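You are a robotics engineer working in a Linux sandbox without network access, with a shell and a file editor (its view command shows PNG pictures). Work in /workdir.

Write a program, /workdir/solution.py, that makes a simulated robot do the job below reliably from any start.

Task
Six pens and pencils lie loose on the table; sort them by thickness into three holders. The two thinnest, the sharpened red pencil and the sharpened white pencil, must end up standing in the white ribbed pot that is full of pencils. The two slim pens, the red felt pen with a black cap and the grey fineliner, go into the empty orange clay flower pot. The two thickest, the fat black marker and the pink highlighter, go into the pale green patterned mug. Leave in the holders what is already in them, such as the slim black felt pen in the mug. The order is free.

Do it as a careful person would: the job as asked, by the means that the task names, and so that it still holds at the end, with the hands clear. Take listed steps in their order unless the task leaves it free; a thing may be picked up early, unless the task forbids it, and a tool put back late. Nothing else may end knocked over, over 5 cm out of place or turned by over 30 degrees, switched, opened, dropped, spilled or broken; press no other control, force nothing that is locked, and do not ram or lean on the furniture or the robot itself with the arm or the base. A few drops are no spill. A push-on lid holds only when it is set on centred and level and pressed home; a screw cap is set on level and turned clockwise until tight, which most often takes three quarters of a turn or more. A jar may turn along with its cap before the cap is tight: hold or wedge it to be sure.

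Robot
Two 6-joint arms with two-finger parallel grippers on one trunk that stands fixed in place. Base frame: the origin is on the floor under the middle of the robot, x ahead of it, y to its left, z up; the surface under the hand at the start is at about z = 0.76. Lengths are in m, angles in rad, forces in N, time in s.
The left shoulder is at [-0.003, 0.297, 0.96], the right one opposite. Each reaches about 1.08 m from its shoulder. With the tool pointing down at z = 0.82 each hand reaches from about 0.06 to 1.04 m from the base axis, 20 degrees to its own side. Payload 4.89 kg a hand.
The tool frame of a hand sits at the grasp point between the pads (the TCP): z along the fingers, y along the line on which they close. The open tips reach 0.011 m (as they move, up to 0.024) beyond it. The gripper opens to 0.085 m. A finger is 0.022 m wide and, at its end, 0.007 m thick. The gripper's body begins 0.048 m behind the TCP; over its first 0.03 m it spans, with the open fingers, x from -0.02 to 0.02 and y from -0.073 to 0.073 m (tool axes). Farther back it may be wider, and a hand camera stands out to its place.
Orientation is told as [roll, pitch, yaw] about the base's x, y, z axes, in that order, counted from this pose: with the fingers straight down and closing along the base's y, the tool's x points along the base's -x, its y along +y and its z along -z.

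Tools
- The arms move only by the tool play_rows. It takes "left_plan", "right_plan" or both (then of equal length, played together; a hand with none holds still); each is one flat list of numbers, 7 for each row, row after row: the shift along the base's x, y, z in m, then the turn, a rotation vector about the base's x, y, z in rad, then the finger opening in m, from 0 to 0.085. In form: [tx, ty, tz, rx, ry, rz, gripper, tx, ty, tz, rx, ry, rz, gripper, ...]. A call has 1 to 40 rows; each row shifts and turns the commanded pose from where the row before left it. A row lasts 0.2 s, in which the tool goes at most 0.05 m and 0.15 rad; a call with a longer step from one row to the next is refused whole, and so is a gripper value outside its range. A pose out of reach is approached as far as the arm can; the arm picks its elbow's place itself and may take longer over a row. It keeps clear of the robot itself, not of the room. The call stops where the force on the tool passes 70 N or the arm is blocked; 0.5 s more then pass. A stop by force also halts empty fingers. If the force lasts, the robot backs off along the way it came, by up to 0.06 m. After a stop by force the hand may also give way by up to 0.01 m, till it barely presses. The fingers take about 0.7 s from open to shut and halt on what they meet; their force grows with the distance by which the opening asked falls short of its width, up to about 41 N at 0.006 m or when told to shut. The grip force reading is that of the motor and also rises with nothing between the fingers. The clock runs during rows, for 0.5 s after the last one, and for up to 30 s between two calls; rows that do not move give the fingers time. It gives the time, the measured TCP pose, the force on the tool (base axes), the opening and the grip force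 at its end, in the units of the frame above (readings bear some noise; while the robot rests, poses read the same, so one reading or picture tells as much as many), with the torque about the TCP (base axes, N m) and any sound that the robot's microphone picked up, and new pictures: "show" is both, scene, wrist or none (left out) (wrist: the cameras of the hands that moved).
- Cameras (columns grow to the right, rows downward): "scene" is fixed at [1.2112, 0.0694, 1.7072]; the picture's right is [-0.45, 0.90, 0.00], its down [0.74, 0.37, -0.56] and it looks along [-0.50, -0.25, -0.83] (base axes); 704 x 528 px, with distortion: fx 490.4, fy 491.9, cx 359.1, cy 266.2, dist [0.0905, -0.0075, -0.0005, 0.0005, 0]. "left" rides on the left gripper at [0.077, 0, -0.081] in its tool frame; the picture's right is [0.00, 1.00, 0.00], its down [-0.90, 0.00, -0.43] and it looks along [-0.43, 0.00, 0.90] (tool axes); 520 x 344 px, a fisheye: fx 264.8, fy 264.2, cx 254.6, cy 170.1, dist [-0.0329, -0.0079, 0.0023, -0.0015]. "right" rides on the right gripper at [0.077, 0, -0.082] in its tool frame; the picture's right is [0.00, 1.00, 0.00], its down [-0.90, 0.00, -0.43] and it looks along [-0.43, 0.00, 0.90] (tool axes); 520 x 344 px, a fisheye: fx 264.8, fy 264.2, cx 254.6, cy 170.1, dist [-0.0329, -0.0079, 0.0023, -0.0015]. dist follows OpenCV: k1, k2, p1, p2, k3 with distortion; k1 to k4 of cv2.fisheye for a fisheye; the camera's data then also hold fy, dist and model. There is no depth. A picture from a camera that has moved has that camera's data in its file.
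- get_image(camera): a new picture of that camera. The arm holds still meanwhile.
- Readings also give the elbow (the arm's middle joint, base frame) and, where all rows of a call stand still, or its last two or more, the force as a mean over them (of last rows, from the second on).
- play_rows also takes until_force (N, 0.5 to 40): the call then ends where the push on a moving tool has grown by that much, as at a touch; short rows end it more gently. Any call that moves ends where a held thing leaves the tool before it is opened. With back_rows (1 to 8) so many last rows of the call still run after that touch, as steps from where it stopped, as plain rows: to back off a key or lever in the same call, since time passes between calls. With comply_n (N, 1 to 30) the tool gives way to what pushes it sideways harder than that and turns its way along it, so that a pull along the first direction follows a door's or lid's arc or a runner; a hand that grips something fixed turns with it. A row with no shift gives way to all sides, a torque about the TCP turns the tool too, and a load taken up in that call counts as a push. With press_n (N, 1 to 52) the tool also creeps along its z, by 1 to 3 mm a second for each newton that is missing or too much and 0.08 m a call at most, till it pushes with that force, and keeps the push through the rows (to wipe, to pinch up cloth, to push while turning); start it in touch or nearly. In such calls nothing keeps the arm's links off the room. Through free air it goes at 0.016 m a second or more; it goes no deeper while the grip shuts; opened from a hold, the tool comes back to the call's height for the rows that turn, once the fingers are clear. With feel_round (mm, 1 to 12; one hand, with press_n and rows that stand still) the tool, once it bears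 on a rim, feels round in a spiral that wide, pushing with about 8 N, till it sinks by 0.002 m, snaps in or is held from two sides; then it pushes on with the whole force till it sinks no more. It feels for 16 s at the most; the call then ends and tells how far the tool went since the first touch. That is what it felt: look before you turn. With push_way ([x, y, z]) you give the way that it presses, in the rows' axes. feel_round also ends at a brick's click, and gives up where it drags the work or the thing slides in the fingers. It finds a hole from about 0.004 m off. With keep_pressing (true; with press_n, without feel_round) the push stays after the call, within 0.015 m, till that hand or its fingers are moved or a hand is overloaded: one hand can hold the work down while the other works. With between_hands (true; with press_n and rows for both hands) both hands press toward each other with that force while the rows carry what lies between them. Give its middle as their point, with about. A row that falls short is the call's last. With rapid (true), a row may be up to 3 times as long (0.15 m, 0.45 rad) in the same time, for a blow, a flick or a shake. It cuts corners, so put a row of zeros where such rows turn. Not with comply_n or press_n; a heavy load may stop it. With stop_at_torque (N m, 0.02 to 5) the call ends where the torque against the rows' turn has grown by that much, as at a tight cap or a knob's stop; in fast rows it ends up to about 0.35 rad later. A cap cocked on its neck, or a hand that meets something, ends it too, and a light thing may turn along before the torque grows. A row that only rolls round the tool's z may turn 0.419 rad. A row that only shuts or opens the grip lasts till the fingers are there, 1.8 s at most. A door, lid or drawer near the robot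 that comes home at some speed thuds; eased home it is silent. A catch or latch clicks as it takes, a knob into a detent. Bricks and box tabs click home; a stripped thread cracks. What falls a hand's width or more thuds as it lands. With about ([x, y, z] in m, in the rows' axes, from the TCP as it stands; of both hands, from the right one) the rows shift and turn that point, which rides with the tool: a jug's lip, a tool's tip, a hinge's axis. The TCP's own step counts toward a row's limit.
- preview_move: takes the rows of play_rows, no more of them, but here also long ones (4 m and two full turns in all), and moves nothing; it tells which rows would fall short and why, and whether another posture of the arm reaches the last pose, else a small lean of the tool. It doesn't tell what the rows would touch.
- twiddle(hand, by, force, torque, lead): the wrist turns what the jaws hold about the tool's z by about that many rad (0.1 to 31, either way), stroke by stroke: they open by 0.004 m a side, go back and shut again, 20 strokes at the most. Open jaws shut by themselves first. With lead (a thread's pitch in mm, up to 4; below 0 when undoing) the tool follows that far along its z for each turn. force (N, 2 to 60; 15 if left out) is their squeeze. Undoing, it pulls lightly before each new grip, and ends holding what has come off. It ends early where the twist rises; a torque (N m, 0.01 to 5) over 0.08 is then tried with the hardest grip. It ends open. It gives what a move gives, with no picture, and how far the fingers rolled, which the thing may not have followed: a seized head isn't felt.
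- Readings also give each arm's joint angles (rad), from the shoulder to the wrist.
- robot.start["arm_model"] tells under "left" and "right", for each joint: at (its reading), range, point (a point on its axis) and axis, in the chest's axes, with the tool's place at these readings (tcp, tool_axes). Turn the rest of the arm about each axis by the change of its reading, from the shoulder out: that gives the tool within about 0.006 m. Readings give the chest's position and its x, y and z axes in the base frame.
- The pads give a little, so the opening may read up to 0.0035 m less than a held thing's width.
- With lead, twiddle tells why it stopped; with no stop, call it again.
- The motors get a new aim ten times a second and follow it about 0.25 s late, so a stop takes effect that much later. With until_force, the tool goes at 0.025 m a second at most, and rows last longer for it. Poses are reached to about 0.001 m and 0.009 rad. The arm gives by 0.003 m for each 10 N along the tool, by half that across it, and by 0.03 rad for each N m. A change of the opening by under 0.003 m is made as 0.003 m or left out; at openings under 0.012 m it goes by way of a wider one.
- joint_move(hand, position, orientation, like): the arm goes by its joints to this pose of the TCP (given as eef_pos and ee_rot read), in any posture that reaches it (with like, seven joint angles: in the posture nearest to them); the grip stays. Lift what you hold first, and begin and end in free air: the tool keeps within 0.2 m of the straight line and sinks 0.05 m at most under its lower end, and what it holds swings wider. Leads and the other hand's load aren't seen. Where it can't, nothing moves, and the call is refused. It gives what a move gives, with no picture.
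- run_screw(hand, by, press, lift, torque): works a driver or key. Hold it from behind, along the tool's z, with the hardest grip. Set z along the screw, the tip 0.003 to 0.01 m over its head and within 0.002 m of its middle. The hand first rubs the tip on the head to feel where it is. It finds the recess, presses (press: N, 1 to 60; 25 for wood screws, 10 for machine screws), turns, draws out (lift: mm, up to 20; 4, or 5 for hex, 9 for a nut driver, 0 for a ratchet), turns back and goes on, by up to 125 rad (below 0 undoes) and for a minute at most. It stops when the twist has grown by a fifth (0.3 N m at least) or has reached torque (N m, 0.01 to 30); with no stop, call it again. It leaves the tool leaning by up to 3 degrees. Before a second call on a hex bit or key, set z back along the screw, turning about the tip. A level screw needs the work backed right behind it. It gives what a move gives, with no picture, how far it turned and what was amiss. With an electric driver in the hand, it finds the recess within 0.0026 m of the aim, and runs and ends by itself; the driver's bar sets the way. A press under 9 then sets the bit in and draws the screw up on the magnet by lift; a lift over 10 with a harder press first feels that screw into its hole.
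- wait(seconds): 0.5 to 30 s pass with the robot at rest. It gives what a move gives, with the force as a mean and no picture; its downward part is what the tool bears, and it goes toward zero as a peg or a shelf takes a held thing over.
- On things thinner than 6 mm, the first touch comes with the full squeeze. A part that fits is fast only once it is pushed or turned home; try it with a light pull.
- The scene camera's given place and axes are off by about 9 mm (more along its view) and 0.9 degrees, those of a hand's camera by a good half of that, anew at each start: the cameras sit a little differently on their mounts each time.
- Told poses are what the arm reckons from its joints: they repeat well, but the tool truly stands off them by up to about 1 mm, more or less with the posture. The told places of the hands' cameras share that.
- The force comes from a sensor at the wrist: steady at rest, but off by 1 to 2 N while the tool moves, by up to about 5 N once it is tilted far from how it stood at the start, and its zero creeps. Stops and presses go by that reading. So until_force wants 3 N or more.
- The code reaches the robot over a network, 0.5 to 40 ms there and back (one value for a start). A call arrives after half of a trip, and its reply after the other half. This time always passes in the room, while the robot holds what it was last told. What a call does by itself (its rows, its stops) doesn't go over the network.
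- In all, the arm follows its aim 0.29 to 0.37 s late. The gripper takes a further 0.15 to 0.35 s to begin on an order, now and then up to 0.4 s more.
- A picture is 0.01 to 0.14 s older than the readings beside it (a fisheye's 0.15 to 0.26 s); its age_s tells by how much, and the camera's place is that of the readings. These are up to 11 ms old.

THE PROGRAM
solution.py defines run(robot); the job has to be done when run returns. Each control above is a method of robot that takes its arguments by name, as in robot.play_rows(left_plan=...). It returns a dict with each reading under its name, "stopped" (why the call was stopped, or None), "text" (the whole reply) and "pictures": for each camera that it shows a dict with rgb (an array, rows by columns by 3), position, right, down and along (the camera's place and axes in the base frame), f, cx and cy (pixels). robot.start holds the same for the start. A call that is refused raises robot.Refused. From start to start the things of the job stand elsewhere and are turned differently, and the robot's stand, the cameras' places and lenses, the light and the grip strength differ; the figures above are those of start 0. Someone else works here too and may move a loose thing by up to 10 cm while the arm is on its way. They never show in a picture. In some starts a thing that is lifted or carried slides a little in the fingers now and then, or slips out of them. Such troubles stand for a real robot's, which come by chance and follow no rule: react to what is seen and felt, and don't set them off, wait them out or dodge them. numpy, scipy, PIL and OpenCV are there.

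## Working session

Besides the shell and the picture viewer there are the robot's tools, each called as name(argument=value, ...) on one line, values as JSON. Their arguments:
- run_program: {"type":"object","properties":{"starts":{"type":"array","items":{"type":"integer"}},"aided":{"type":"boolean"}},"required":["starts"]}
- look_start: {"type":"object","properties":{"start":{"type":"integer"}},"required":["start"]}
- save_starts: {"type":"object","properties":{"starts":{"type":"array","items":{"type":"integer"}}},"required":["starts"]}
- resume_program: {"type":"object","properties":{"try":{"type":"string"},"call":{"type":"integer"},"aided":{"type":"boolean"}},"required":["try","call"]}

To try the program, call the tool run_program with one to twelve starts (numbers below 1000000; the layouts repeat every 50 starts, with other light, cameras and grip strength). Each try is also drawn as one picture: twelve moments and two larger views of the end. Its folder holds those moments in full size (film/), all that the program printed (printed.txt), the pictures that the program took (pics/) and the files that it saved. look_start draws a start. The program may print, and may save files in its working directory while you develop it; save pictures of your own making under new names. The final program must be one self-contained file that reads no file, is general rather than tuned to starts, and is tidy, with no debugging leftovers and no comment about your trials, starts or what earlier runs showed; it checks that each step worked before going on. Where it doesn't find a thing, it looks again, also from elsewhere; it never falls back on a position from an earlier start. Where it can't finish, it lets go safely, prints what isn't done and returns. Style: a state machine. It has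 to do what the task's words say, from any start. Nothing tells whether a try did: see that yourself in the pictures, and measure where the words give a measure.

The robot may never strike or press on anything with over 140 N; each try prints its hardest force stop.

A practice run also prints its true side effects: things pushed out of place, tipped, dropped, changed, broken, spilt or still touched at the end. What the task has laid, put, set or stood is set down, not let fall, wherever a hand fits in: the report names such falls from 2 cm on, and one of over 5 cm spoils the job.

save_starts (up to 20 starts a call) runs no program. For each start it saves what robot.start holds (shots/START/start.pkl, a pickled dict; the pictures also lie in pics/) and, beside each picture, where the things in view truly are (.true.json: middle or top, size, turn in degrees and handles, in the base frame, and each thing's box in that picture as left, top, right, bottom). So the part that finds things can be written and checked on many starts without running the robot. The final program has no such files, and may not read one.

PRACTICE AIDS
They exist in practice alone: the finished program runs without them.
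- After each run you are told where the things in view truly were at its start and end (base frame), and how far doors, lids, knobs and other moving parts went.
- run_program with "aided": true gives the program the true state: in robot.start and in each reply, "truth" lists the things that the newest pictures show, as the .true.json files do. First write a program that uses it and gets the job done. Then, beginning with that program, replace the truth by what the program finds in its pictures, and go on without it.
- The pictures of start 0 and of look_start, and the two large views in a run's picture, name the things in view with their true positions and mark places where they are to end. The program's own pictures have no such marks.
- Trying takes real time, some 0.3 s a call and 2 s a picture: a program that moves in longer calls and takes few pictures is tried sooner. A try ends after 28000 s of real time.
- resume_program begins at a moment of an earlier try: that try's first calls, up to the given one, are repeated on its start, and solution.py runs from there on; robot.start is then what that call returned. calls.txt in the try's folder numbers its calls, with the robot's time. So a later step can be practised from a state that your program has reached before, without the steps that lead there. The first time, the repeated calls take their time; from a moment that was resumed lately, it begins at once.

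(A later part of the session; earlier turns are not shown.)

View /workdir/v/x.png

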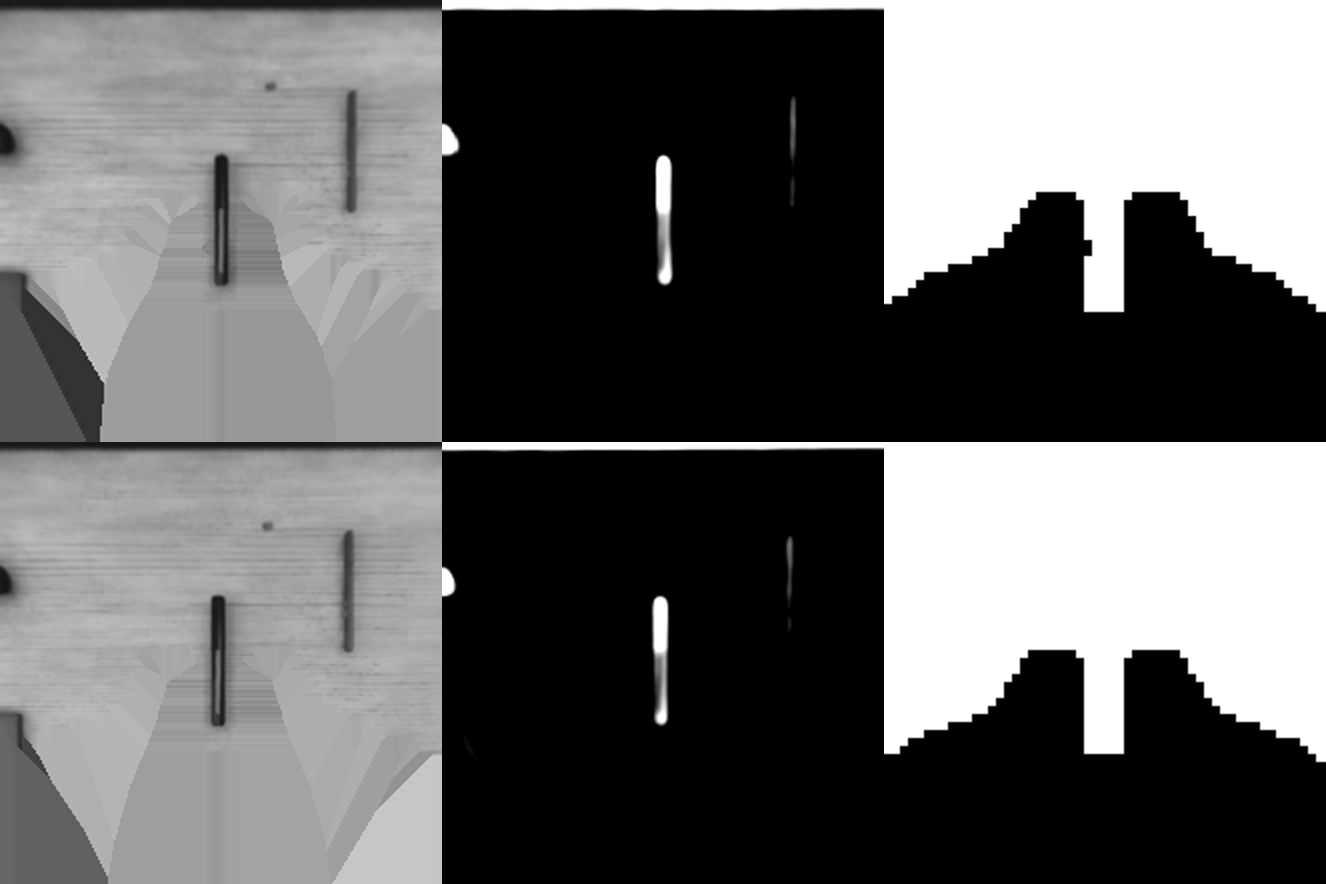

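```bash
cd /workdir; ls; cat build.sh; wc -l src/*.py; cat src/a_base.py src/b_arm.py
```

```text
build.sh
cams.pkl
dev.py
mosaic.py
mounts.pkl
pics
r3.py
runs
shots
solution.py
src
start0
t_cal.py
t_col.py
t_pen.py
t_plan.py
t_rim.py
t_stand.py
t_x.py
t_y.py
truth.py
v
#!/bin/bash
cd /workdir; cat src/[a-h]_*.py > solution.py
[ "$1" = dev ] && cat src/z_dev.py >> solution.py
python -c "import ast;ast.parse(open('solution.py').read())" && wc -l solution.py
   96 src/a_base.py
  226 src/b_arm.py
  164 src/c_view.py
   64 src/collect.py
  312 src/d_things.py
   50 src/e_contents.py
   89 src/exp1.py
  164 src/f_plans.py
  280 src/g_job.py
   48 src/kin0.py
   53 src/z_dev.py
 1546 total
"""Sort six loose pens and pencils into three holders.

Each pen is pinched near one end with the hand leaning along it, so that a quarter turn of the
wrist stands it upright. It is then lowered along a free line in its holder until it touches the
floor, and let go. Everything is found in the pictures; run() steps through the states of Job.
"""
from collections import Counter
from dataclasses import dataclass, field
from itertools import product

import cv2
import numpy as np
from scipy import ndimage
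from scipy.optimize import least_squares
from scipy.spatial.transform import Rotation

TABLE_Z = 0.76
UP = np.array([0.0, 0.0, 1.0])
FINGERS_DOWN = np.diag([-1.0, 1.0, -1.0])
SIDE = {"left": 1.0, "right": -1.0}
OTHER = {"left": "right", "right": "left"}
WIDE_OPEN = 0.085


# ---------------------------------------------------------------------------------- geometry

def unit(v):
    v = np.asarray(v, float)
    return v / np.maximum(np.linalg.norm(v, axis=-1, keepdims=True), 1e-12)


def dot(a, b):
    return np.sum(a * b, axis=-1)


def wrap(angle):
    return (angle + np.pi) % (2 * np.pi) - np.pi


def ramp(value, low, high):
    """0 at low, 1 at high, linear in between; low may lie above high."""
    return np.clip((value - low) / (high - low), 0.0, 1.0)


def heading(angle):
    angle = np.asarray(angle, float)
    return np.stack([np.cos(angle), np.sin(angle), np.zeros_like(angle)], -1)


def leaning(azimuth, tilt):
    """Unit vector that is tilted from straight up toward an azimuth."""
    tilt = np.asarray(tilt, float)[..., None]
    return heading(azimuth) * np.sin(tilt) + UP * np.cos(tilt)


def on_table(xy, height=0.0):
    xy = np.asarray(xy, float)[..., :2]
    return np.concatenate([xy, np.broadcast_to(TABLE_Z + height, xy.shape[:-1])[..., None]], -1)


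def grid(xs, ys):
    return np.stack(np.meshgrid(xs, ys, indexing="ij"), -1)


@dataclass
class Pose:
    """Place and axes of a tool; both may carry a leading dimension of several poses."""
    p: np.ndarray
    R: np.ndarray

    @staticmethod
    def of(position, euler):
        return Pose(np.array(position, float), Rotation.from_euler("xyz", euler).as_matrix() @ FINGERS_DOWN)

    @staticmethod
    def stack(poses):
        return Pose(np.array([q.p for q in poses]), np.array([q.R for q in poses]))

    def __getitem__(self, index):
        return Pose(self.p[index], self.R[index])

    def shifted(self, by):
        p = self.p + by
        return Pose(p, np.broadcast_to(self.R, p.shape[:-1] + (3, 3)))

    def carry(self, points):
        """Points of the tool frame, in the base frame."""
        return self.p[..., None, :] + points @ np.swapaxes(self.R, -1, -2)

    def tilt_and_twist(self):
        axis = np.cross(-UP, self.R[:, 2])
        tilt = unit(axis) * np.arctan2(np.linalg.norm(axis), -self.R[2, 2])
        level = Rotation.from_rotvec(-tilt).as_matrix() @ self.R @ FINGERS_DOWN
        return tilt, np.arctan2(level[1, 0], level[0, 0])


# ---------------------------------------------------------------------------------- the arms

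FINGERTIP_CORNER = np.array([-0.011, 0.0, 0.024])
LENS = np.array([0.077, 0.0, -0.081])
LENS_AXES = np.array([[0.0, 1.0, 0.0], [-0.902, 0.0, -0.431], [-0.431, 0.0, 0.902]]).T


def hand_balls(opening):
    """The hand as balls in the tool frame: rows of x, y, z and radius."""
    half = opening / 2
    finger = [(x, half + 0.005, z, 0.005) for x in (-0.007, 0.007) for z in (0.019, 0.008)]
    finger += [(x, half + 0.009, z, 0.008) for x in (-0.005, 0.005) for z in (0.004, -0.008)]
    finger += [(0.0, half + 0.012, -0.024, 0.015), (0.0, half + 0.026, -0.036, 0.014),
               (0.0, 0.6 * half + 0.037, -0.056, 0.016), (0.0, 0.056, -0.080, 0.018),
               (0.0, 0.5 * half + 0.010, -0.056, 0.020), (0.0, 0.042, -0.098, 0.024)]
    finger = np.array(finger)
    body = [(0.0, 0.0, z, 0.041) for z in (-0.108, -0.14, -0.175, -0.21)]
    camera = [(0.084, 0.0, -0.094, 0.028), (0.052, 0.0, -0.112, 0.022)]
    return np.vstack([finger, finger * [1, -1, 1, 1], body, camera])


class Arm:
    """Closed-form kinematics of one arm, in the posture family that it starts in."""

    def __init__(self, model, chest):
        joints = [0, 1, 3, 4, 5, 6]
        points = np.array(model["point"])[joints] + chest
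        axes = np.array(model["axis"])[joints]
        tool = Pose(np.array(model["tcp"]) + chest, np.array(model["tool_axes"]).T)
        normal, along = axes[1], tool.R[:, 2]

        def in_plane(v):
            return np.linalg.norm(v - normal * (v @ normal))

        self.limits = np.array(model["range"])[joints]
        self.base = points[0]
        self.upper, self.fore = in_plane(points[2] - points[1]), in_plane(points[3] - points[2])
        self.hand = (tool.p - points[4]) @ along
        wrist = tool.p - self.hand * along
        self.offset, self.link = (wrist - self.base) @ normal, in_plane(wrist - points[3])
        self.signs = np.sign([axes[0] @ UP, 1.0, axes[2] @ normal, axes[3] @ normal,
                              axes[4] @ np.cross(along, normal), axes[5] @ along])
        self.zero = np.zeros(6)
        self.zero = np.array(model["at"])[joints] - self.solve(Pose.stack([tool]))[0][0]

    def solve(self, poses):
        """For each pose: joint angles, the slack to the nearest limit (rad) and balls round the links."""
        along = poses.R[:, :, 2]
        wrist = poses.p - self.hand * along
        out = wrist - self.base
        swing = np.arctan2(out[:, 1], out[:, 0])
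        swing -= np.arcsin(np.clip(self.offset / np.hypot(out[:, 0], out[:, 1]), -1, 1))
        ahead = heading(swing)
        normal = np.cross(UP, ahead)
        link = unit(np.cross(along, normal))
        knuckle = wrist - self.link * link
        fore_end = knuckle - self.offset * normal
        reach, rise = dot(fore_end - self.base, ahead), fore_end[:, 2] - self.base[2]
        bend = (reach ** 2 + rise ** 2 - self.upper ** 2 - self.fore ** 2) / (2 * self.upper * self.fore)
        elbow = np.arccos(np.clip(bend, -1, 1))
        shoulder = np.arctan2(reach, rise) - np.arctan2(self.fore * np.sin(elbow),
                                                        self.upper + self.fore * np.cos(elbow))
        pitch = np.arctan2(-link[:, 2], dot(link, ahead))
        sideways = np.arcsin(np.clip(dot(along, normal), -1, 1))
        roll = np.arctan2(dot(poses.R[:, :, 1], link), -dot(poses.R[:, :, 0], link))
        angles = self.zero + self.signs * np.stack(
            [swing, shoulder, elbow, pitch - shoulder - elbow, sideways, roll], 1)
        slack = np.minimum(angles - self.limits[:, 0], self.limits[:, 1] - angles).min(1)
        slack = np.minimum.reduce([slack, elbow - 0.22, 1.25 - np.abs(sideways)])
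        elbow_at = self.base + self.upper * leaning(swing, shoulder)
        centres = [wrist, wrist - 0.03 * along, (wrist + knuckle) / 2, knuckle, knuckle - 0.03 * link,
                   (knuckle + fore_end) / 2]
        centres += [fore_end + share * (elbow_at - fore_end) for share in (0.0, 0.2, 0.4, 0.7, 1.0)]
        return angles, slack, np.stack(centres, 1)

    def line(self, start, end, shares):
        """Poses along a straight move; the hand twists the way round that its last joint allows."""
        (tilt0, twist0), (tilt1, twist1) = start.tilt_and_twist(), end.tilt_and_twist()
        change = np.diff(self.solve(Pose.stack([start, end]))[0], axis=0)[0] * self.signs
        twist = change[0] - change[5]
        twist += wrap(twist1 - twist0 - twist)
        s = np.asarray(shares)[:, None]
        turn = Rotation.from_rotvec(tilt0 + s * (tilt1 - tilt0)) * Rotation.from_rotvec((twist0 + s * twist) * UP)
        return Pose(start.p + s * (end.p - start.p), turn.as_matrix() @ FINGERS_DOWN)

    def steps(self, start, end, stride, turn=0.14):
        """The same line cut into steps of at most that length and turn, the start included."""
        probe = self.line(start, end, np.linspace(0, 1, 9))
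        count = max(np.linalg.norm(end.p - start.p) / stride,
                    8 * np.linalg.norm(turns_between(probe), axis=1).max() / turn)
        return self.line(start, end, np.linspace(0, 1, int(count) + 2))


def turns_between(poses):
    return Rotation.from_matrix(poses.R[1:] @ np.swapaxes(poses.R[:-1], 1, 2)).as_rotvec()


LINK_RADIUS = 0.055
NO_LOAD = np.zeros((0, 4))


def column_gap(points, radii, columns):
    """Gap of balls to the nearest of some upright cylinders, given as x, y, radius and top."""
    gap = np.full(points.shape[:-1], 1.0)
    for x, y, radius, top in columns:
        side, above = np.hypot(points[..., 0] - x, points[..., 1] - y) - radius, points[..., 2] - top
        outside = np.hypot(np.maximum(side, 0), np.maximum(above, 0))
        gap = np.minimum(gap, outside + np.minimum(np.maximum(side, above), 0) - radii)
    return gap


class Blocked(Exception):
    """A move has no free way, or did not arrive."""


class Body:
    """Moves the robot and keeps its latest readings."""

    def __init__(self, robot):
        self.robot = robot
        self.reading = robot.start
        chest = np.array(robot.start["chest position"])
        self.arms = {hand: Arm(robot.start["arm_model"][hand], chest) for hand in SIDE}
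        self.opening = {hand: WIDE_OPEN for hand in SIDE}
        self.load = {hand: NO_LOAD for hand in SIDE}
        self.own_columns = [(*arm.base[:2], 0.09, arm.base[2] + 0.07) for arm in self.arms.values()]
        self.own_columns.append((chest[0], chest[1], 0.06, 2.0))

    def pose(self, hand):
        return Pose.of(self.reading[hand + "_eef_pos"], self.reading[hand + "_ee_rot"])

    def width(self, hand):
        return self.reading[hand + "_width"]

    def balls(self, hand, poses, opening=None, load=None):
        """Centres and radii of hand, load and links at the poses, and the joints' slack."""
        opening = self.width(hand) if opening is None else opening
        shape = np.vstack([hand_balls(opening), self.load[hand] if load is None else load])
        _, slack, links = self.arms[hand].solve(poses)
        centres = np.concatenate([poses.carry(shape[:, :3]), links], 1)
        return centres, np.r_[shape[:, 3], np.full(links.shape[1], LINK_RADIUS)], slack

    def clearance(self, hand, poses, columns, opening=None, load=None, table=True):
        """The smallest gap to the room at each pose; -1 where the arm does not reach it."""
        centres, radii, slack = self.balls(hand, poses, opening, load)
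        gap = column_gap(centres, radii, columns).min(1)
        gap = np.minimum(gap, column_gap(centres[:, :-4], radii[:-4], self.own_columns).min(1))
        if table:
            gap = np.minimum(gap, (centres[..., 2] - radii).min(1) - TABLE_Z)
        return np.where(slack > 0.015, gap, -1.0)

    def gap_to_other_arm(self, hand, poses):
        centres, radii, _ = self.balls(hand, poses)
        others, other_radii, _ = self.balls(OTHER[hand], Pose.stack([self.pose(OTHER[hand])]))
        apart = np.linalg.norm(centres[:, ::3, None] - others[0, ::2], axis=-1)
        return (apart - radii[::3, None] - other_radii[::2]).min((1, 2)) - 0.04

    def route(self, hand, goal, columns):
        """Corners of the shortest of a few ways to the goal that stays clear; None if there is none."""
        arm, start = self.arms[hand], self.pose(hand)
        ends = self.clearance(hand, Pose.stack([start, goal]), columns)
        if ends[1] < -0.5:
            return None
        home = arm.base + 0.45 * unit((start.p + goal.p) / 2 * [1, 1, 0] - arm.base * [1, 1, 0])
        ways = [[goal]]
        for rise in (0.0, 0.05, 0.1, 0.16, 0.24):
            level = max(start.p[2], goal.p[2]) + rise
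            first, last = (q.shifted(UP * (level - q.p[2])) for q in (start, goal))
            inner = [Pose(np.r_[home[:2], level], q.R) for q in (start, goal)]
            ways += [[first, goal], [last, goal], [first, last, goal], [inner[1], goal], [inner[0], goal],
                     [first, inner[1], last, goal], [first, *inner, last, goal], [*inner, goal]]
        ways.sort(key=lambda way: sum(np.linalg.norm(b.p - a.p) + 0.02 for a, b in zip([start] + way, way)))
        for margin, way in product((0.04, 0.015), ways):
            legs = [arm.steps(a, b, 0.025, 0.1) for a, b in zip([start] + way, way)]
            poses = Pose(np.concatenate([leg.p for leg in legs]), np.concatenate([leg.R for leg in legs]))
            gone = np.cumsum(np.r_[0, np.linalg.norm(np.diff(poses.p, axis=0), axis=1)])
            wanted = np.minimum.reduce([np.full(len(gone), margin), ends[0] - 0.003 + 0.3 * gone,
                                        ends[1] - 0.003 + 0.3 * (gone[-1] - gone)])
            if (self.clearance(hand, poses, columns) >= wanted).all() \
                    and (self.gap_to_other_arm(hand, poses[1:]) > 0).all():
                return way
        return None

    def rows(self, hand, way, stride):
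        legs = [self.arms[hand].steps(a, b, stride) for a, b in zip(way, way[1:])]
        return np.vstack([np.c_[np.diff(leg.p, axis=0), turns_between(leg)] for leg in legs])

    def play(self, hand, rows, **options):
        """Plays rows of shifts and turns; tells whether all of them ran."""
        rows = np.c_[rows, np.full(len(rows), self.opening[hand])]
        for part in np.array_split(rows, -(-len(rows) // 40)):
            self.reading = self.robot.play_rows(**{hand + "_plan": part.ravel().tolist()}, **options)
            if self.reading["stopped"]:
                return False
        return True

    def move(self, hand, way, stride=0.045):
        """Goes through the poses and comes to rest at the last one."""
        ran = self.play(hand, np.vstack([self.rows(hand, [self.pose(hand)] + way, stride), np.zeros((1, 6))]))
        here = self.pose(hand)
        turn = np.linalg.norm(turns_between(Pose.stack([here, way[-1]])))
        if not ran or np.linalg.norm(here.p - way[-1].p) > 0.012 or turn > 0.08:
            raise Blocked(self.reading["stopped"] or "the arm fell short")

    def travel(self, hand, goal, columns, stride=0.045):
        way = self.route(hand, goal, columns)
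        if way is None:
            raise Blocked("no free way")
        self.move(hand, way, stride)

    def feel(self, hand, target, way, past):
        """Creeps along a direction to a pose, and a little past it, until the tool meets something.

        Gives how far short of the pose it was stopped, or None if it met nothing.
        """
        near, end = target.shifted(-0.006 * way), target.shifted(past * way)
        rows = np.vstack([self.rows(hand, [self.pose(hand), near], 0.005), self.rows(hand, [near, end], 0.0015)])
        if self.play(hand, rows, until_force=3.0):
            return None
        return (target.p - self.pose(hand).p) @ way

    def set_fingers(self, hand, opening):
        self.opening[hand] = float(np.clip(opening, 0.0, WIDE_OPEN))
        self.play(hand, np.zeros((1, 6)))
```

```bash
cd /workdir; cat src/c_view.py src/d_things.py
```

```text
# ---------------------------------------------------------------------------------- pictures

@dataclass
class Camera:
    """What is learnt about a hand camera: its error on the mount, and the table's tint in it."""
    mount: np.ndarray = field(default_factory=lambda: np.zeros(6))
    tint: np.ndarray = field(default_factory=lambda: np.zeros(2))


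class View:
    """One picture of a hand camera, with the geometry to look things up in it."""

    def __init__(self, picture, opening, camera, load=()):
        self.rgb = np.asarray(picture["rgb"], np.float32)
        self.picture, self.opening, self.load = picture, opening, load
        self.focal = np.array([picture["f"], picture["fy"]])
        self.centre = np.array([picture["cx"], picture["cy"]])
        self.dist = np.asarray(picture["dist"], float)
        self.remount(camera.mount)
        self.usable = self.unobstructed(camera.mount)
        red, green, blue = np.moveaxis(np.log(cv2.GaussianBlur(self.rgb, (0, 0), 0.6) + 8), 2, 0)
        rows, cols = self.usable.shape
        spots = self.ground(grid(np.arange(0, cols, 4), np.arange(0, rows, 4)).swapaxes(0, 1))
        table = (self.usable[::4, ::4] > 0) & (np.abs(spots[..., :2] - [0.7, 0.0]) < [0.5, 0.8]).all(-1)
        level = np.percentile(green[::4, ::4][table] if table.sum() > 200 else green, 65)
        self.table_pixels = self.rgb[::4, ::4][table & (np.abs(green[::4, ::4] - level) < 0.25)]
        # Log brightness, red over green and blue over green, each counted from the table's.
        self.shades = np.stack([green - level, red - green - camera.tint[0], blue - green - camera.tint[1]],
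                               -1).astype(np.float32)

    def remount(self, mount):
        told = np.stack([self.picture[axis] for axis in ("right", "down", "along")], 1)
        self.origin = np.asarray(self.picture["position"]) + told @ mount[:3]
        self.axes = told @ Rotation.from_rotvec(mount[3:]).as_matrix()

    def fisheye_radius(self, angle):
        return angle * np.polyval([*self.dist[3::-1], 1.0], angle ** 2)

    def pixels(self, local):
        """Pixels of points given in the camera's own axes; far outside for those out of its sight."""
        off = np.hypot(local[..., 0], local[..., 1])
        angle = np.arctan2(off, local[..., 2])
        flat = local[..., :2] * (self.fisheye_radius(angle) / np.maximum(off, 1e-9))[..., None]
        return np.where((angle < 1.35)[..., None], flat * self.focal + self.centre, -1e4)

    def project(self, points):
        return self.pixels((points - self.origin) @ self.axes)

    def rays(self, pixels):
        """Directions in the base frame that a hand camera sees at these pixels."""
        flat = (pixels - self.centre) / self.focal
        angles = np.linspace(0, 1.35, 300)
        angle = np.interp(np.linalg.norm(flat, axis=-1), self.fisheye_radius(angles), angles)[..., None]
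        return np.concatenate([unit(flat) * np.sin(angle), np.cos(angle)], -1) @ self.axes.T

    def ground(self, pixels, height=0.0):
        rays = self.rays(pixels)
        return self.origin + rays * ((TABLE_Z + height - self.origin[2]) / np.minimum(rays[..., 2:], -1e-3))

    def unobstructed(self, mount):
        """1 for pixels that show the room; 0 for the lens's dark corners, the fingers and their load."""
        rows, cols = self.rgb.shape[:2]
        v, u = np.mgrid[:rows, :cols]
        mask = ((np.hypot(u - self.centre[0], v - self.centre[1]) < self.focal[0]) & (v < 0.9 * rows))
        mask = mask.astype(np.uint8)
        half = self.opening / 2
        tip = 0.024 - 0.013 * (self.opening / WIDE_OPEN) ** 2
        sections = [(tip + 0.002, half - 0.001, half + 0.016), (tip - 0.04, half - 0.001, half + 0.022),
                    (tip - 0.052, half - 0.004, half + 0.042), (-0.075, 0.5 * half - 0.004, 0.085)]
        solids = [[(x, side * y, z) for z, *ys in pair for y in ys for x in (-0.015, 0.015)]
                  for side, pair in product((-1, 1), zip(sections, sections[1:]))]
        solids += [[ball[:3] + (ball[3] + 0.003) * step for step in np.r_[np.eye(3), -np.eye(3)]]
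                   for ball in self.load]
        turn = Rotation.from_rotvec(mount[3:]).as_matrix()
        for corners in solids:
            outline = self.pixels(((np.array(corners) - LENS) @ LENS_AXES - mount[:3]) @ turn)
            cv2.fillConvexPoly(mask, cv2.convexHull(outline[outline[:, 0] > -1e3].astype(np.int32)), 0)
        return mask.astype(np.float32)

    def sample(self, image, points):
        """Values of a layer of this picture where the points are seen; 0 outside it."""
        pixels = self.project(points).astype(np.float32).reshape(-1, 2)
        padded = np.resize(pixels, (-(-len(pixels) // 1024), 1024, 2))
        values = cv2.remap(image, padded, None, cv2.INTER_LINEAR).reshape(-1, *image.shape[2:])
        return values[:len(pixels)].reshape(points.shape[:-1] + image.shape[2:])

    def sees(self, points, columns=()):
        """Which points are in the picture and not hidden by one of the upright cylinders."""
        seen = self.sample(self.usable, points) > 0.99
        ray = self.origin - points
        for x, y, radius, top in columns:
            to_axis = np.array([x, y]) - points[..., :2]
            share = dot(to_axis, ray[..., :2]) / np.maximum(dot(ray[..., :2], ray[..., :2]), 1e-9)
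            share = np.clip(share, 0.0, np.clip((top - points[..., 2]) / ray[..., 2], 0.0, 1.0))
            seen &= np.linalg.norm(to_axis - share[..., None] * ray[..., :2], axis=-1) > radius
        return seen

    def footprint(self, points):
        """About how many metres of the table one pixel covers at these points."""
        ray = points - self.origin
        length = np.linalg.norm(ray, axis=-1)
        return length / self.focal[0] / np.sqrt(np.abs(ray[..., 2]) / length)


def match_table_marks(views, cell=0.0015, patch=10, search=11):
    """Finds marks on the table in pairs of views: rows of both views' numbers and both pixels."""
    origins = np.array([view.origin[:2] for view in views])
    low, high = origins.min(0) - 0.25, origins.max(0) + 0.35
    points = on_table(grid(np.arange(low[0], high[0], cell), np.arange(low[1], high[1], cell)))
    maps = []
    for view in views:
        grey = view.sample(view.rgb.mean(2), points)
        sharp = view.sees(points) & (view.footprint(points) < 2.2 * cell)
        inner = cv2.erode(sharp.astype(np.uint8), np.ones((2 * (patch + search) + 3,) * 2, np.uint8),
                          borderValue=0)
        maps.append((cv2.GaussianBlur(grey, (0, 0), 1.0) - cv2.GaussianBlur(grey, (0, 0), 8.0), inner))
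    found = []
    for a, b in product(range(len(views)), repeat=2):
        if a >= b:
            continue
        marks = cv2.goodFeaturesToTrack(np.clip(maps[a][0], -25, 25), 120, 0.01, 12,
                                        mask=maps[a][1] & maps[b][1], blockSize=9)
        for j, i in [] if marks is None else marks[:, 0].astype(int):
            wide = patch + search
            fit = cv2.matchTemplate(maps[b][0][i - wide:i + wide + 1, j - wide:j + wide + 1],
                                    maps[a][0][i - patch:i + patch + 1, j - patch:j + patch + 1],
                                    cv2.TM_CCOEFF_NORMED)
            r, c = np.unravel_index(fit.argmax(), fit.shape)
            if fit[r, c] > 0.7 and 0 < min(r, c) and max(r, c) < 2 * search:
                shift = np.array([r + peak_offset(fit[r - 1:r + 2, c]), c + peak_offset(fit[r, c - 1:c + 2])])
                other = points[i, j] + np.r_[(shift - search) * cell, 0.0]
                found.append([a, b, *views[a].project(points[i, j]), *views[b].project(other)])
    return np.array(found).reshape(-1, 6)


def peak_offset(three):
    return 0.5 * (three[0] - three[2]) / min(three[0] - 2 * three[1] + three[2], -1e-9)


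def calibrate(views):
    """Finds the shift and turn of a camera on its mount that make its views of the table agree."""
    pairs = match_table_marks(views)
    spread = np.array([0.004] * 3 + [0.007] * 3)

    def misfit(scaled):
        spots = np.zeros((2, len(pairs), 2))
        for number, view in enumerate(views):
            view.remount(scaled * spread)
            for side in (0, 1):
                rows = pairs[:, side] == number
                spots[side, rows] = view.ground(pairs[rows, 2 + 2 * side:4 + 2 * side])[:, :2]
        return (spots[0] - spots[1]).ravel()

    scaled = np.zeros(6)
    for noise in (0.003, 0.0008):
        def residuals(x):
            error = misfit(x) / noise
            return np.r_[0.5 * np.sign(error) * np.sqrt(np.log1p(error ** 2)), x]
        scaled = least_squares(residuals, scaled).x
    table = np.concatenate([view.table_pixels for view in views])
    table = np.log(table[table.max(1) <= max(250, np.percentile(table.max(1), 5))] + 8)
    return Camera(scaled * spread, np.median(table[:, ::2] - table[:, 1:2], axis=0))


# ---------------------------------------------------------------------------------- the things

def colour(name, shades):
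    """How far, from 0 to 1, table-relative shades look like a named colour."""
    light, red, blue = np.moveaxis(shades, -1, 0)
    neutral = ramp(np.abs(red + 0.06), 0.35, 0.18) * ramp(np.abs(blue - 0.08), 0.22, 0.1)
    purple = blue / np.maximum(red, 0.1)
    if name == "pink":
        return ramp(red, 0.3, 0.6) * ramp(purple, 0.35, 0.5)
    if name == "red":
        return ramp(red, 0.3, 0.6) * ramp(purple, 0.45, 0.3) * ramp(purple, -0.2, -0.02)
    if name == "black":
        return ramp(light, -0.65, -1.05) * neutral
    if name == "grey":
        return ramp(light, -0.25, -0.5) * ramp(light, -1.5, -1.15) * neutral
    if name == "white":
        return ramp(light, -0.4, -0.2) * ramp(blue - red, -0.04, 0.05) * ramp(blue - red, 0.45, 0.3)
    if name == "yellow":
        return ramp(blue, -0.12, -0.35) * ramp(light, -0.55, -0.3) * ramp(red, 0.45, 0.3)
    if name == "clay":
        return ramp(red, 0.3, 0.5) * ramp(blue, -0.05, -0.2)
    if name == "pale green":
        shaded = ramp(light, -0.05, -0.2) * ramp(light, -1.4, -1.0)
        return shaded * ramp(red + blue, -0.03, -0.08) * ramp(np.abs(blue - 0.04), 0.15, 0.08)
    if name == "leaf green":
        return ramp(red, -0.12, -0.22) * ramp(red, -0.9, -0.6) * ramp(blue, -0.1, -0.25) * ramp(light, -0.3, -0.6)
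    if name == "pencils":
        olive = ramp(blue, -0.1, -0.25) * ramp(red, 0.15, 0.05) * ramp(light, -0.4, -0.7)
        return ramp(light, -0.5, -0.9) * ramp(red, 0.25, 0.1) * ramp(cv2.blur(olive, (35, 35)), 0.01, 0.06)
    raise KeyError(name)


# Weights on the shades by which a colour stands out from the table; 1 is a clear difference.
DARKER = (-1.6, 0.0, 0.0)
CONTRAST = {"white": (4.5, 0.0, 4.5), "yellow": (0.0, 0.0, -5.0), "grey": (-2.5, 0.0, 0.0)}
FLOOR_HEIGHT = 0.007


@dataclass(frozen=True)
class Stand:
    """An upright thing on the table; a holder also has a rim. Heights count from the table."""
    name: str
    colour: str
    profile: tuple          # (height, radius) where it shows its colour
    body: tuple             # (radius, height) of the cylinder that hides what lies behind it
    outline: tuple          # (radius, height) of cylinders that hold it and all that sticks out of it
    rim: float = 0.0        # height of the opening
    inner: float = 0.0      # radii of the opening, of the rim's outside and of the flat floor
    outer: float = 0.0
    floor: float = 0.0

    @property
    def top(self):
        return max(height for _, height in self.outline)

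    def room(self, height):
        """Inner radius at a height."""
        return np.interp(height, [FLOOR_HEIGHT, self.rim], [self.floor, self.inner])

    def wall_gap(self, offsets):
        """Distance to the wall, and to a handle wherever that may be, from points counted from its foot."""
        radius, height = np.hypot(offsets[..., 0], offsets[..., 1]), offsets[..., 2]
        inward = self.room(height) - radius
        return np.minimum(*(np.hypot(np.maximum(np.maximum(inward, radius - wide), 0), np.maximum(height - high, 0))
                            for wide, high in ((self.outer, self.rim), self.outline[0])))

    def shows(self, xy, points, eye):
        """Which points in or over the holder are not hidden from the eye by its wall."""
        rise = np.maximum(TABLE_Z + self.rim - points[..., 2:], 0.0)
        crossing = points + (eye - points) * rise / np.maximum(eye[2] - points[..., 2:], 1e-3)
        return (rise[..., 0] == 0) | (np.linalg.norm(crossing[..., :2] - xy, axis=-1) < self.inner - 0.002)


PLANT = Stand("potted plant", "leaf green", ((0.15, 0.05), (0.18, 0.055)), (0.09, 0.2), ((0.135, 0.06), (0.12, 0.27)))
PENCIL_POT = Stand("white ribbed pot", "pencils", ((0.07, 0.048), (0.085, 0.05)), (0.055, 0.13),
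                   ((0.056, 0.08), (0.095, 0.185)), rim=0.079, inner=0.051, outer=0.055, floor=0.033)
CLAY_POT = Stand("clay pot", "clay", ((0.015, 0.034), (0.055, 0.044), (0.095, 0.055)), (0.048, 0.1),
                 ((0.057, 0.1), (0.062, 0.13)), rim=0.099, inner=0.047, outer=0.0555, floor=0.025)
MUG = Stand("mug", "pale green", ((0.06, 0.044), (0.085, 0.044), (0.098, 0.044)), (0.046, 0.1),
            ((0.084, 0.088), (0.06, 0.135)), rim=0.098, inner=0.040, outer=0.045, floor=0.030)


@dataclass(frozen=True)
class Pen:
    """A pen's axis points to its barrel's end, or to a pencil's point."""
    name: str
    length: float
    radius: float
    bands: tuple            # (from, to, colour), measured along the axis from the middle
    tails: tuple            # how far from the end to pinch: at the axis's far end, at its near end
    holder: Stand


PENS = (
    Pen("pink highlighter", 0.095, 0.0077, ((-0.047, 0.047, "pink"),), (0.012, 0.012), MUG),
    Pen("black marker", 0.127, 0.0072, ((-0.063, 0.063, "black"),), (0.02, 0.02), MUG),
    Pen("grey fineliner", 0.120, 0.0042, ((-0.060, 0.060, "grey"),), (0.018, 0.018), CLAY_POT),
    Pen("red felt pen", 0.121, 0.0045, ((-0.060, -0.027, "black"), (-0.024, 0.060, "red")), (0.018, 0.018),
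        CLAY_POT),
    Pen("white pencil", 0.133, 0.0035, ((-0.066, -0.055, "yellow"), (-0.052, 0.050, "white")), (0.024, 0.016),
        PENCIL_POT),
    Pen("red pencil", 0.176, 0.0035, ((-0.068, 0.071, "red"),), (0.032, 0.03), PENCIL_POT),
)


@dataclass
class Lying:
    """A pen on the table: its middle, the azimuth of its axis, and how well it matched (0 to 1)."""
    xy: np.ndarray
    azimuth: float
    score: float


# ---------------------------------------------------------------------------------- finding the stands

def stand_scores(stand, views, places):
    """For each place: how well the stand's colour fills its silhouette there and stops at its edge."""
    total, weight = np.zeros(len(places)), np.full(len(places), 1.0)
    for view in views:
        paint = cv2.blur(colour(stand.colour, view.shades).astype(np.float32), (3, 3))
        away = unit(on_table(places) * [1, 1, 0] - view.origin * [1, 1, 0])
        across = np.cross(UP, away)
        foot, (high, top) = stand.profile[0][1], stand.profile[-1]
        inside = [on_table(places, h) + k * r * across for h, r in stand.profile for k in (-0.7, 0.0, 0.7)]
        inside += [on_table(places, high) + k * top * away for k in (-0.7, 0.7)]
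        outside = [on_table(places, h) + k * r * across for h, r in stand.profile for k in (-1.5, 1.5)]
        outside += [on_table(places, high) + 1.6 * top * away, on_table(places) - 1.6 * foot * away]
        inside, outside = np.array(inside), np.array(outside)
        share = view.sees(inside).all(0) * np.minimum(1.0, (0.002 / view.footprint(inside[0])) ** 2)
        total += share * (view.sample(paint, inside).mean(0) - view.sample(paint, outside).mean(0))
        weight += share
    return total / weight


def rim_scores(holder, views, places):
    """For each place: the share of the holder's rim that shows there as an edge of the right kind."""
    spokes = heading(np.linspace(0, 2 * np.pi, 72, endpoint=False))
    middle = on_table(places, holder.rim)[:, None]
    total, count = np.zeros(len(places)), 20.0
    for view in views:
        def ring(radius):
            return view.sample(view.shades, middle + radius * spokes)
        seen = view.sees(middle + holder.outer * spokes)
        if not seen.any():
            continue
        step = max(0.002, 1.5 * view.footprint(middle[0, 0]))
        rise = ring(holder.inner + step) - ring(holder.inner - step)
        if holder is CLAY_POT:
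            fall = ring(holder.outer - step) - ring(holder.outer + step)
            edge = (ramp(fall[..., 1], 0.0, 0.5) + ramp(rise[..., 0], 0.0, 0.4)) / 2
        else:
            edge = np.sqrt(ramp(rise[..., 0], 0.02, 0.4 if holder is MUG else 0.9))
        total, count = total + (edge * seen).sum(1), count + seen.sum(1)
    return total / count


def fit_rim(holder, views, near, within=0.03):
    """The middle of the holder's rim close to a point, and how much of the rim is seen there."""
    for span, step in ((within, 0.002), (0.002, 0.0005)):
        offsets = np.arange(-span, span + step / 2, step)
        places = near + grid(offsets, offsets).reshape(-1, 2)
        scores = rim_scores(holder, views, places)
        near = places[scores.argmax()]
    return near, scores.max()


def find_stand(stand, views, taken, near=None):
    """The likeliest place of a stand, by its colour and its rim; on the whole table or near a point."""
    places = grid(np.arange(0.3, 1.2, 0.01), np.arange(-0.8, 0.8, 0.01)).reshape(-1, 2)
    if near is not None:
        places = places[np.linalg.norm(places - near, axis=1) < 0.15]
    for other, xy in taken.items():
        if other is not stand:
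            places = places[np.linalg.norm(places - xy, axis=1) > other.body[0] + 0.035]
    scores, found = stand_scores(stand, views, places), []
    while len(found) < 5 and len(scores) and scores.max() > 0.05:
        guess = places[scores.argmax()]
        xy, rim = fit_rim(stand, views, guess, 0.024) if stand.rim else (guess, 1.0)
        found.append((scores.max() * rim ** 2, *xy))
        scores = np.where(np.linalg.norm(places - guess, axis=1) < 0.06, 0.0, scores)
    return np.array(max(found)[1:]) if found else None


# ---------------------------------------------------------------------------------- finding the pens

def band_evidence(view, pen, name, middles, across):
    """How far the points lie on a stripe of this colour and of the pen's width."""
    blur = view.footprint(middles.reshape(-1, 3)[0])
    flank = pen.radius + 0.0015 + 1.2 * blur
    core = max(pen.radius - 0.0015 - blur, 0.0005)
    left, right, beyond_left, beyond_right = (view.sample(view.shades, middles + k * across)
                                              for k in (core, -core, flank, -flank))
    way = CONTRAST.get(name, DARKER)
    rise = np.minimum((left - beyond_left) @ way, (right - beyond_right) @ way)
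    return np.clip(rise, 0, 1) * colour(name, (left + right) / 2)


def pen_scores(pen, views, blinds, xy, azimuth):
    """For each guess at a lying pen: how well all of its bands show, without running on past their ends."""
    along = heading(azimuth)
    across = np.cross(UP, along)[:, None]

    def shown(stations, name):
        points = on_table(xy, pen.radius)[:, None] + stations[:, None] * along[:, None]
        total, weight, seen = 0.0, 1e-9, False
        for view in views:
            visible = view.sees(points, blinds)
            share = visible * view.footprint(points) ** -4 * 1e-12
            total, weight = total + share * band_evidence(view, pen, name, points, across), weight + share
            seen = seen | visible
        return np.where(seen, total / weight, 0.4)

    parts = []
    for start, end, name in pen.bands:
        evidence = shown(np.arange(start + 0.001, end, 0.003), name)
        parts += [part.mean(1) for part in np.array_split(evidence, int((end - start) / 0.04) + 1, axis=1)]
    score = 1 / np.mean(1 / (np.array(parts) + 0.02), 0)
    for end, way, name in ((pen.bands[0][0], -1, pen.bands[0][2]), (pen.bands[-1][1], 1, pen.bands[-1][2])):
        score = score * (1 - 0.5 * shown(end + way * np.arange(0.003, 0.016, 0.003), name).mean(1))
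    return score


def fit_pen(pen, views, blinds, guess):
    """Refines a guess at a lying pen by a shrinking search on the sharpest views of it."""
    place = on_table(guess.xy)
    ends = place + np.array([[-0.4], [0.0], [0.4]]) * pen.length * heading(guess.azimuth)
    views = sorted((v for v in views if v.sees(ends, blinds).any()), key=lambda v: v.footprint(place))[:3]
    if not views:
        return Lying(guess.xy, guess.azimuth, 0.0)
    moves = np.array(list(product(range(-2, 3), repeat=3)), float)
    for scale in (1.0, 0.5, 0.25):
        along = heading(guess.azimuth)[:2]
        xy = guess.xy + scale * (0.004 * moves[:, :1] * along + 0.0012 * moves[:, 1:2] * [-along[1], along[0]])
        azimuth = guess.azimuth + scale * 0.02 * moves[:, 2]
        scores = pen_scores(pen, views, blinds, xy, azimuth)
        best = scores > scores.max() - 0.01
        guess = Lying(xy[best].mean(0), azimuth[best].mean(), scores.max())
    return guess


class TableMap:
    """A box of the table seen from above, each spot taken from the view that shows it sharpest."""
    CELL = 0.002

    def __init__(self, views, blinds, low=(0.2, -0.85), high=(1.25, 0.85)):
        self.views, self.blinds, self.low = views, blinds, np.array(low)
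        self.points = on_table(grid(*(np.arange(a, b, self.CELL) for a, b in zip(low, high))), 0.004)
        rows, cols = self.points.shape[:2]
        coarse = self.points[::4, ::4]
        sharpness = np.array([ndimage.binary_erosion(view.sees(coarse, blinds), border_value=1)
                              / view.footprint(coarse) for view in views])
        best = np.where(sharpness.max(0) > 0, sharpness.argmax(0), -1).repeat(4, 0).repeat(4, 1)[:rows, :cols]
        self.shades = np.zeros((rows, cols, 3), np.float32)
        for number in np.unique(best[best >= 0]):
            self.shades[best == number] = views[number].sample(views[number].shades, self.points[best == number])
        self.seen = best >= 0
        if self.seen.any():
            self.shades = self.shades[tuple(ndimage.distance_transform_edt(~self.seen, return_indices=True)[1])]

    def at(self, layer, xy):
        cells = ((xy - self.low) / self.CELL).astype(np.float32)
        return cv2.remap(layer, cells[..., 1], cells[..., 0], cv2.INTER_LINEAR, borderMode=cv2.BORDER_REPLICATE)

    def stripes(self, name, radius):
        """Where the table has a narrow stripe of this colour."""
        size = 2 * int((radius + 0.004) / self.CELL) + 3
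        shades = cv2.GaussianBlur(self.shades, (0, 0), max(radius - 0.0035, 0.0005) / self.CELL)
        standing_out = shades @ np.array(CONTRAST.get(name, DARKER), np.float32)
        ridge = cv2.morphologyEx(standing_out, cv2.MORPH_TOPHAT, np.ones((size, size), np.uint8))
        return (colour(name, shades) * ramp(ridge, 0.15, 0.9) * np.where(self.seen, 1.0, 0.4)).astype(np.float32)

    def guesses(self, pen):
        """A few rough places of a pen: lines through its most telling colour, scored along its bands."""
        maps = {name: self.stripes(name, pen.radius) for _, _, name in pen.bands}
        start, end, name = pen.bands[0] if pen.bands[0][2] == "yellow" else pen.bands[-1]
        smooth = cv2.GaussianBlur(maps[name], (0, 0), 1.0)
        peaks = (smooth == cv2.dilate(smooth, np.ones((9, 9), np.uint8))) & (smooth > 0.12)
        seeds = self.points[peaks][np.argsort(-smooth[peaks])[:300], :2]
        azimuths, stations = np.radians(np.arange(0, 360, 2.0)), np.arange(-pen.length, pen.length, self.CELL)
        lines, shifts = heading(azimuths)[:, None, :2] * stations[:, None], np.arange(start, end, self.CELL)
        found = []
        for seed in seeds:
            fit = 1.0
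            for a, b, band in pen.bands:
                sums = np.cumsum(self.at(maps[band], seed + lines), 1)
                first, last = (np.searchsorted(stations[:-1], edge - shifts) for edge in (a, b))
                fit = fit * (sums[:, last] - sums[:, first]) / (last - first)
            i, k = np.unravel_index(fit.argmax(), fit.shape)
            found.append(Lying(seed - shifts[k] * heading(azimuths[i])[:2], azimuths[i], fit[i, k]))
        distinct = []
        for guess in sorted(found, key=lambda g: -g.score):
            if guess.score > 0.05 and all(np.linalg.norm(guess.xy - g.xy) > 0.03 for g in distinct):
                distinct.append(guess)
        return distinct[:8]

    def find(self, pen):
        """Matches of a lying pen, best first."""
        fits = [fit_pen(pen, self.views, self.blinds, guess) for guess in self.guesses(pen)]
        return sorted(fits, key=lambda fit: -fit.score)

    def free_space(self, pen=None, lying=None):
        """A layer with the distance to the nearest dark or coloured thing, this pen left out."""
        light, red, blue = np.moveaxis(self.shades, -1, 0)
        thing = self.seen & ((light < -0.55) | (np.abs(red) > 0.3) | (np.abs(blue) > 0.3))
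        if pen is not None:
            offsets, along = self.points[..., :2] - lying.xy, heading(lying.azimuth)[:2]
            nearest = np.clip(offsets @ along, -pen.length / 2, pen.length / 2)[..., None] * along
            thing &= np.linalg.norm(offsets - nearest, axis=-1) > pen.radius + 0.008
        thing = cv2.morphologyEx(thing.astype(np.uint8), cv2.MORPH_OPEN, np.ones((2, 2), np.uint8))
        return np.minimum(cv2.distanceTransform(1 - thing, cv2.DIST_L2, 5) * self.CELL, 1.0)
```

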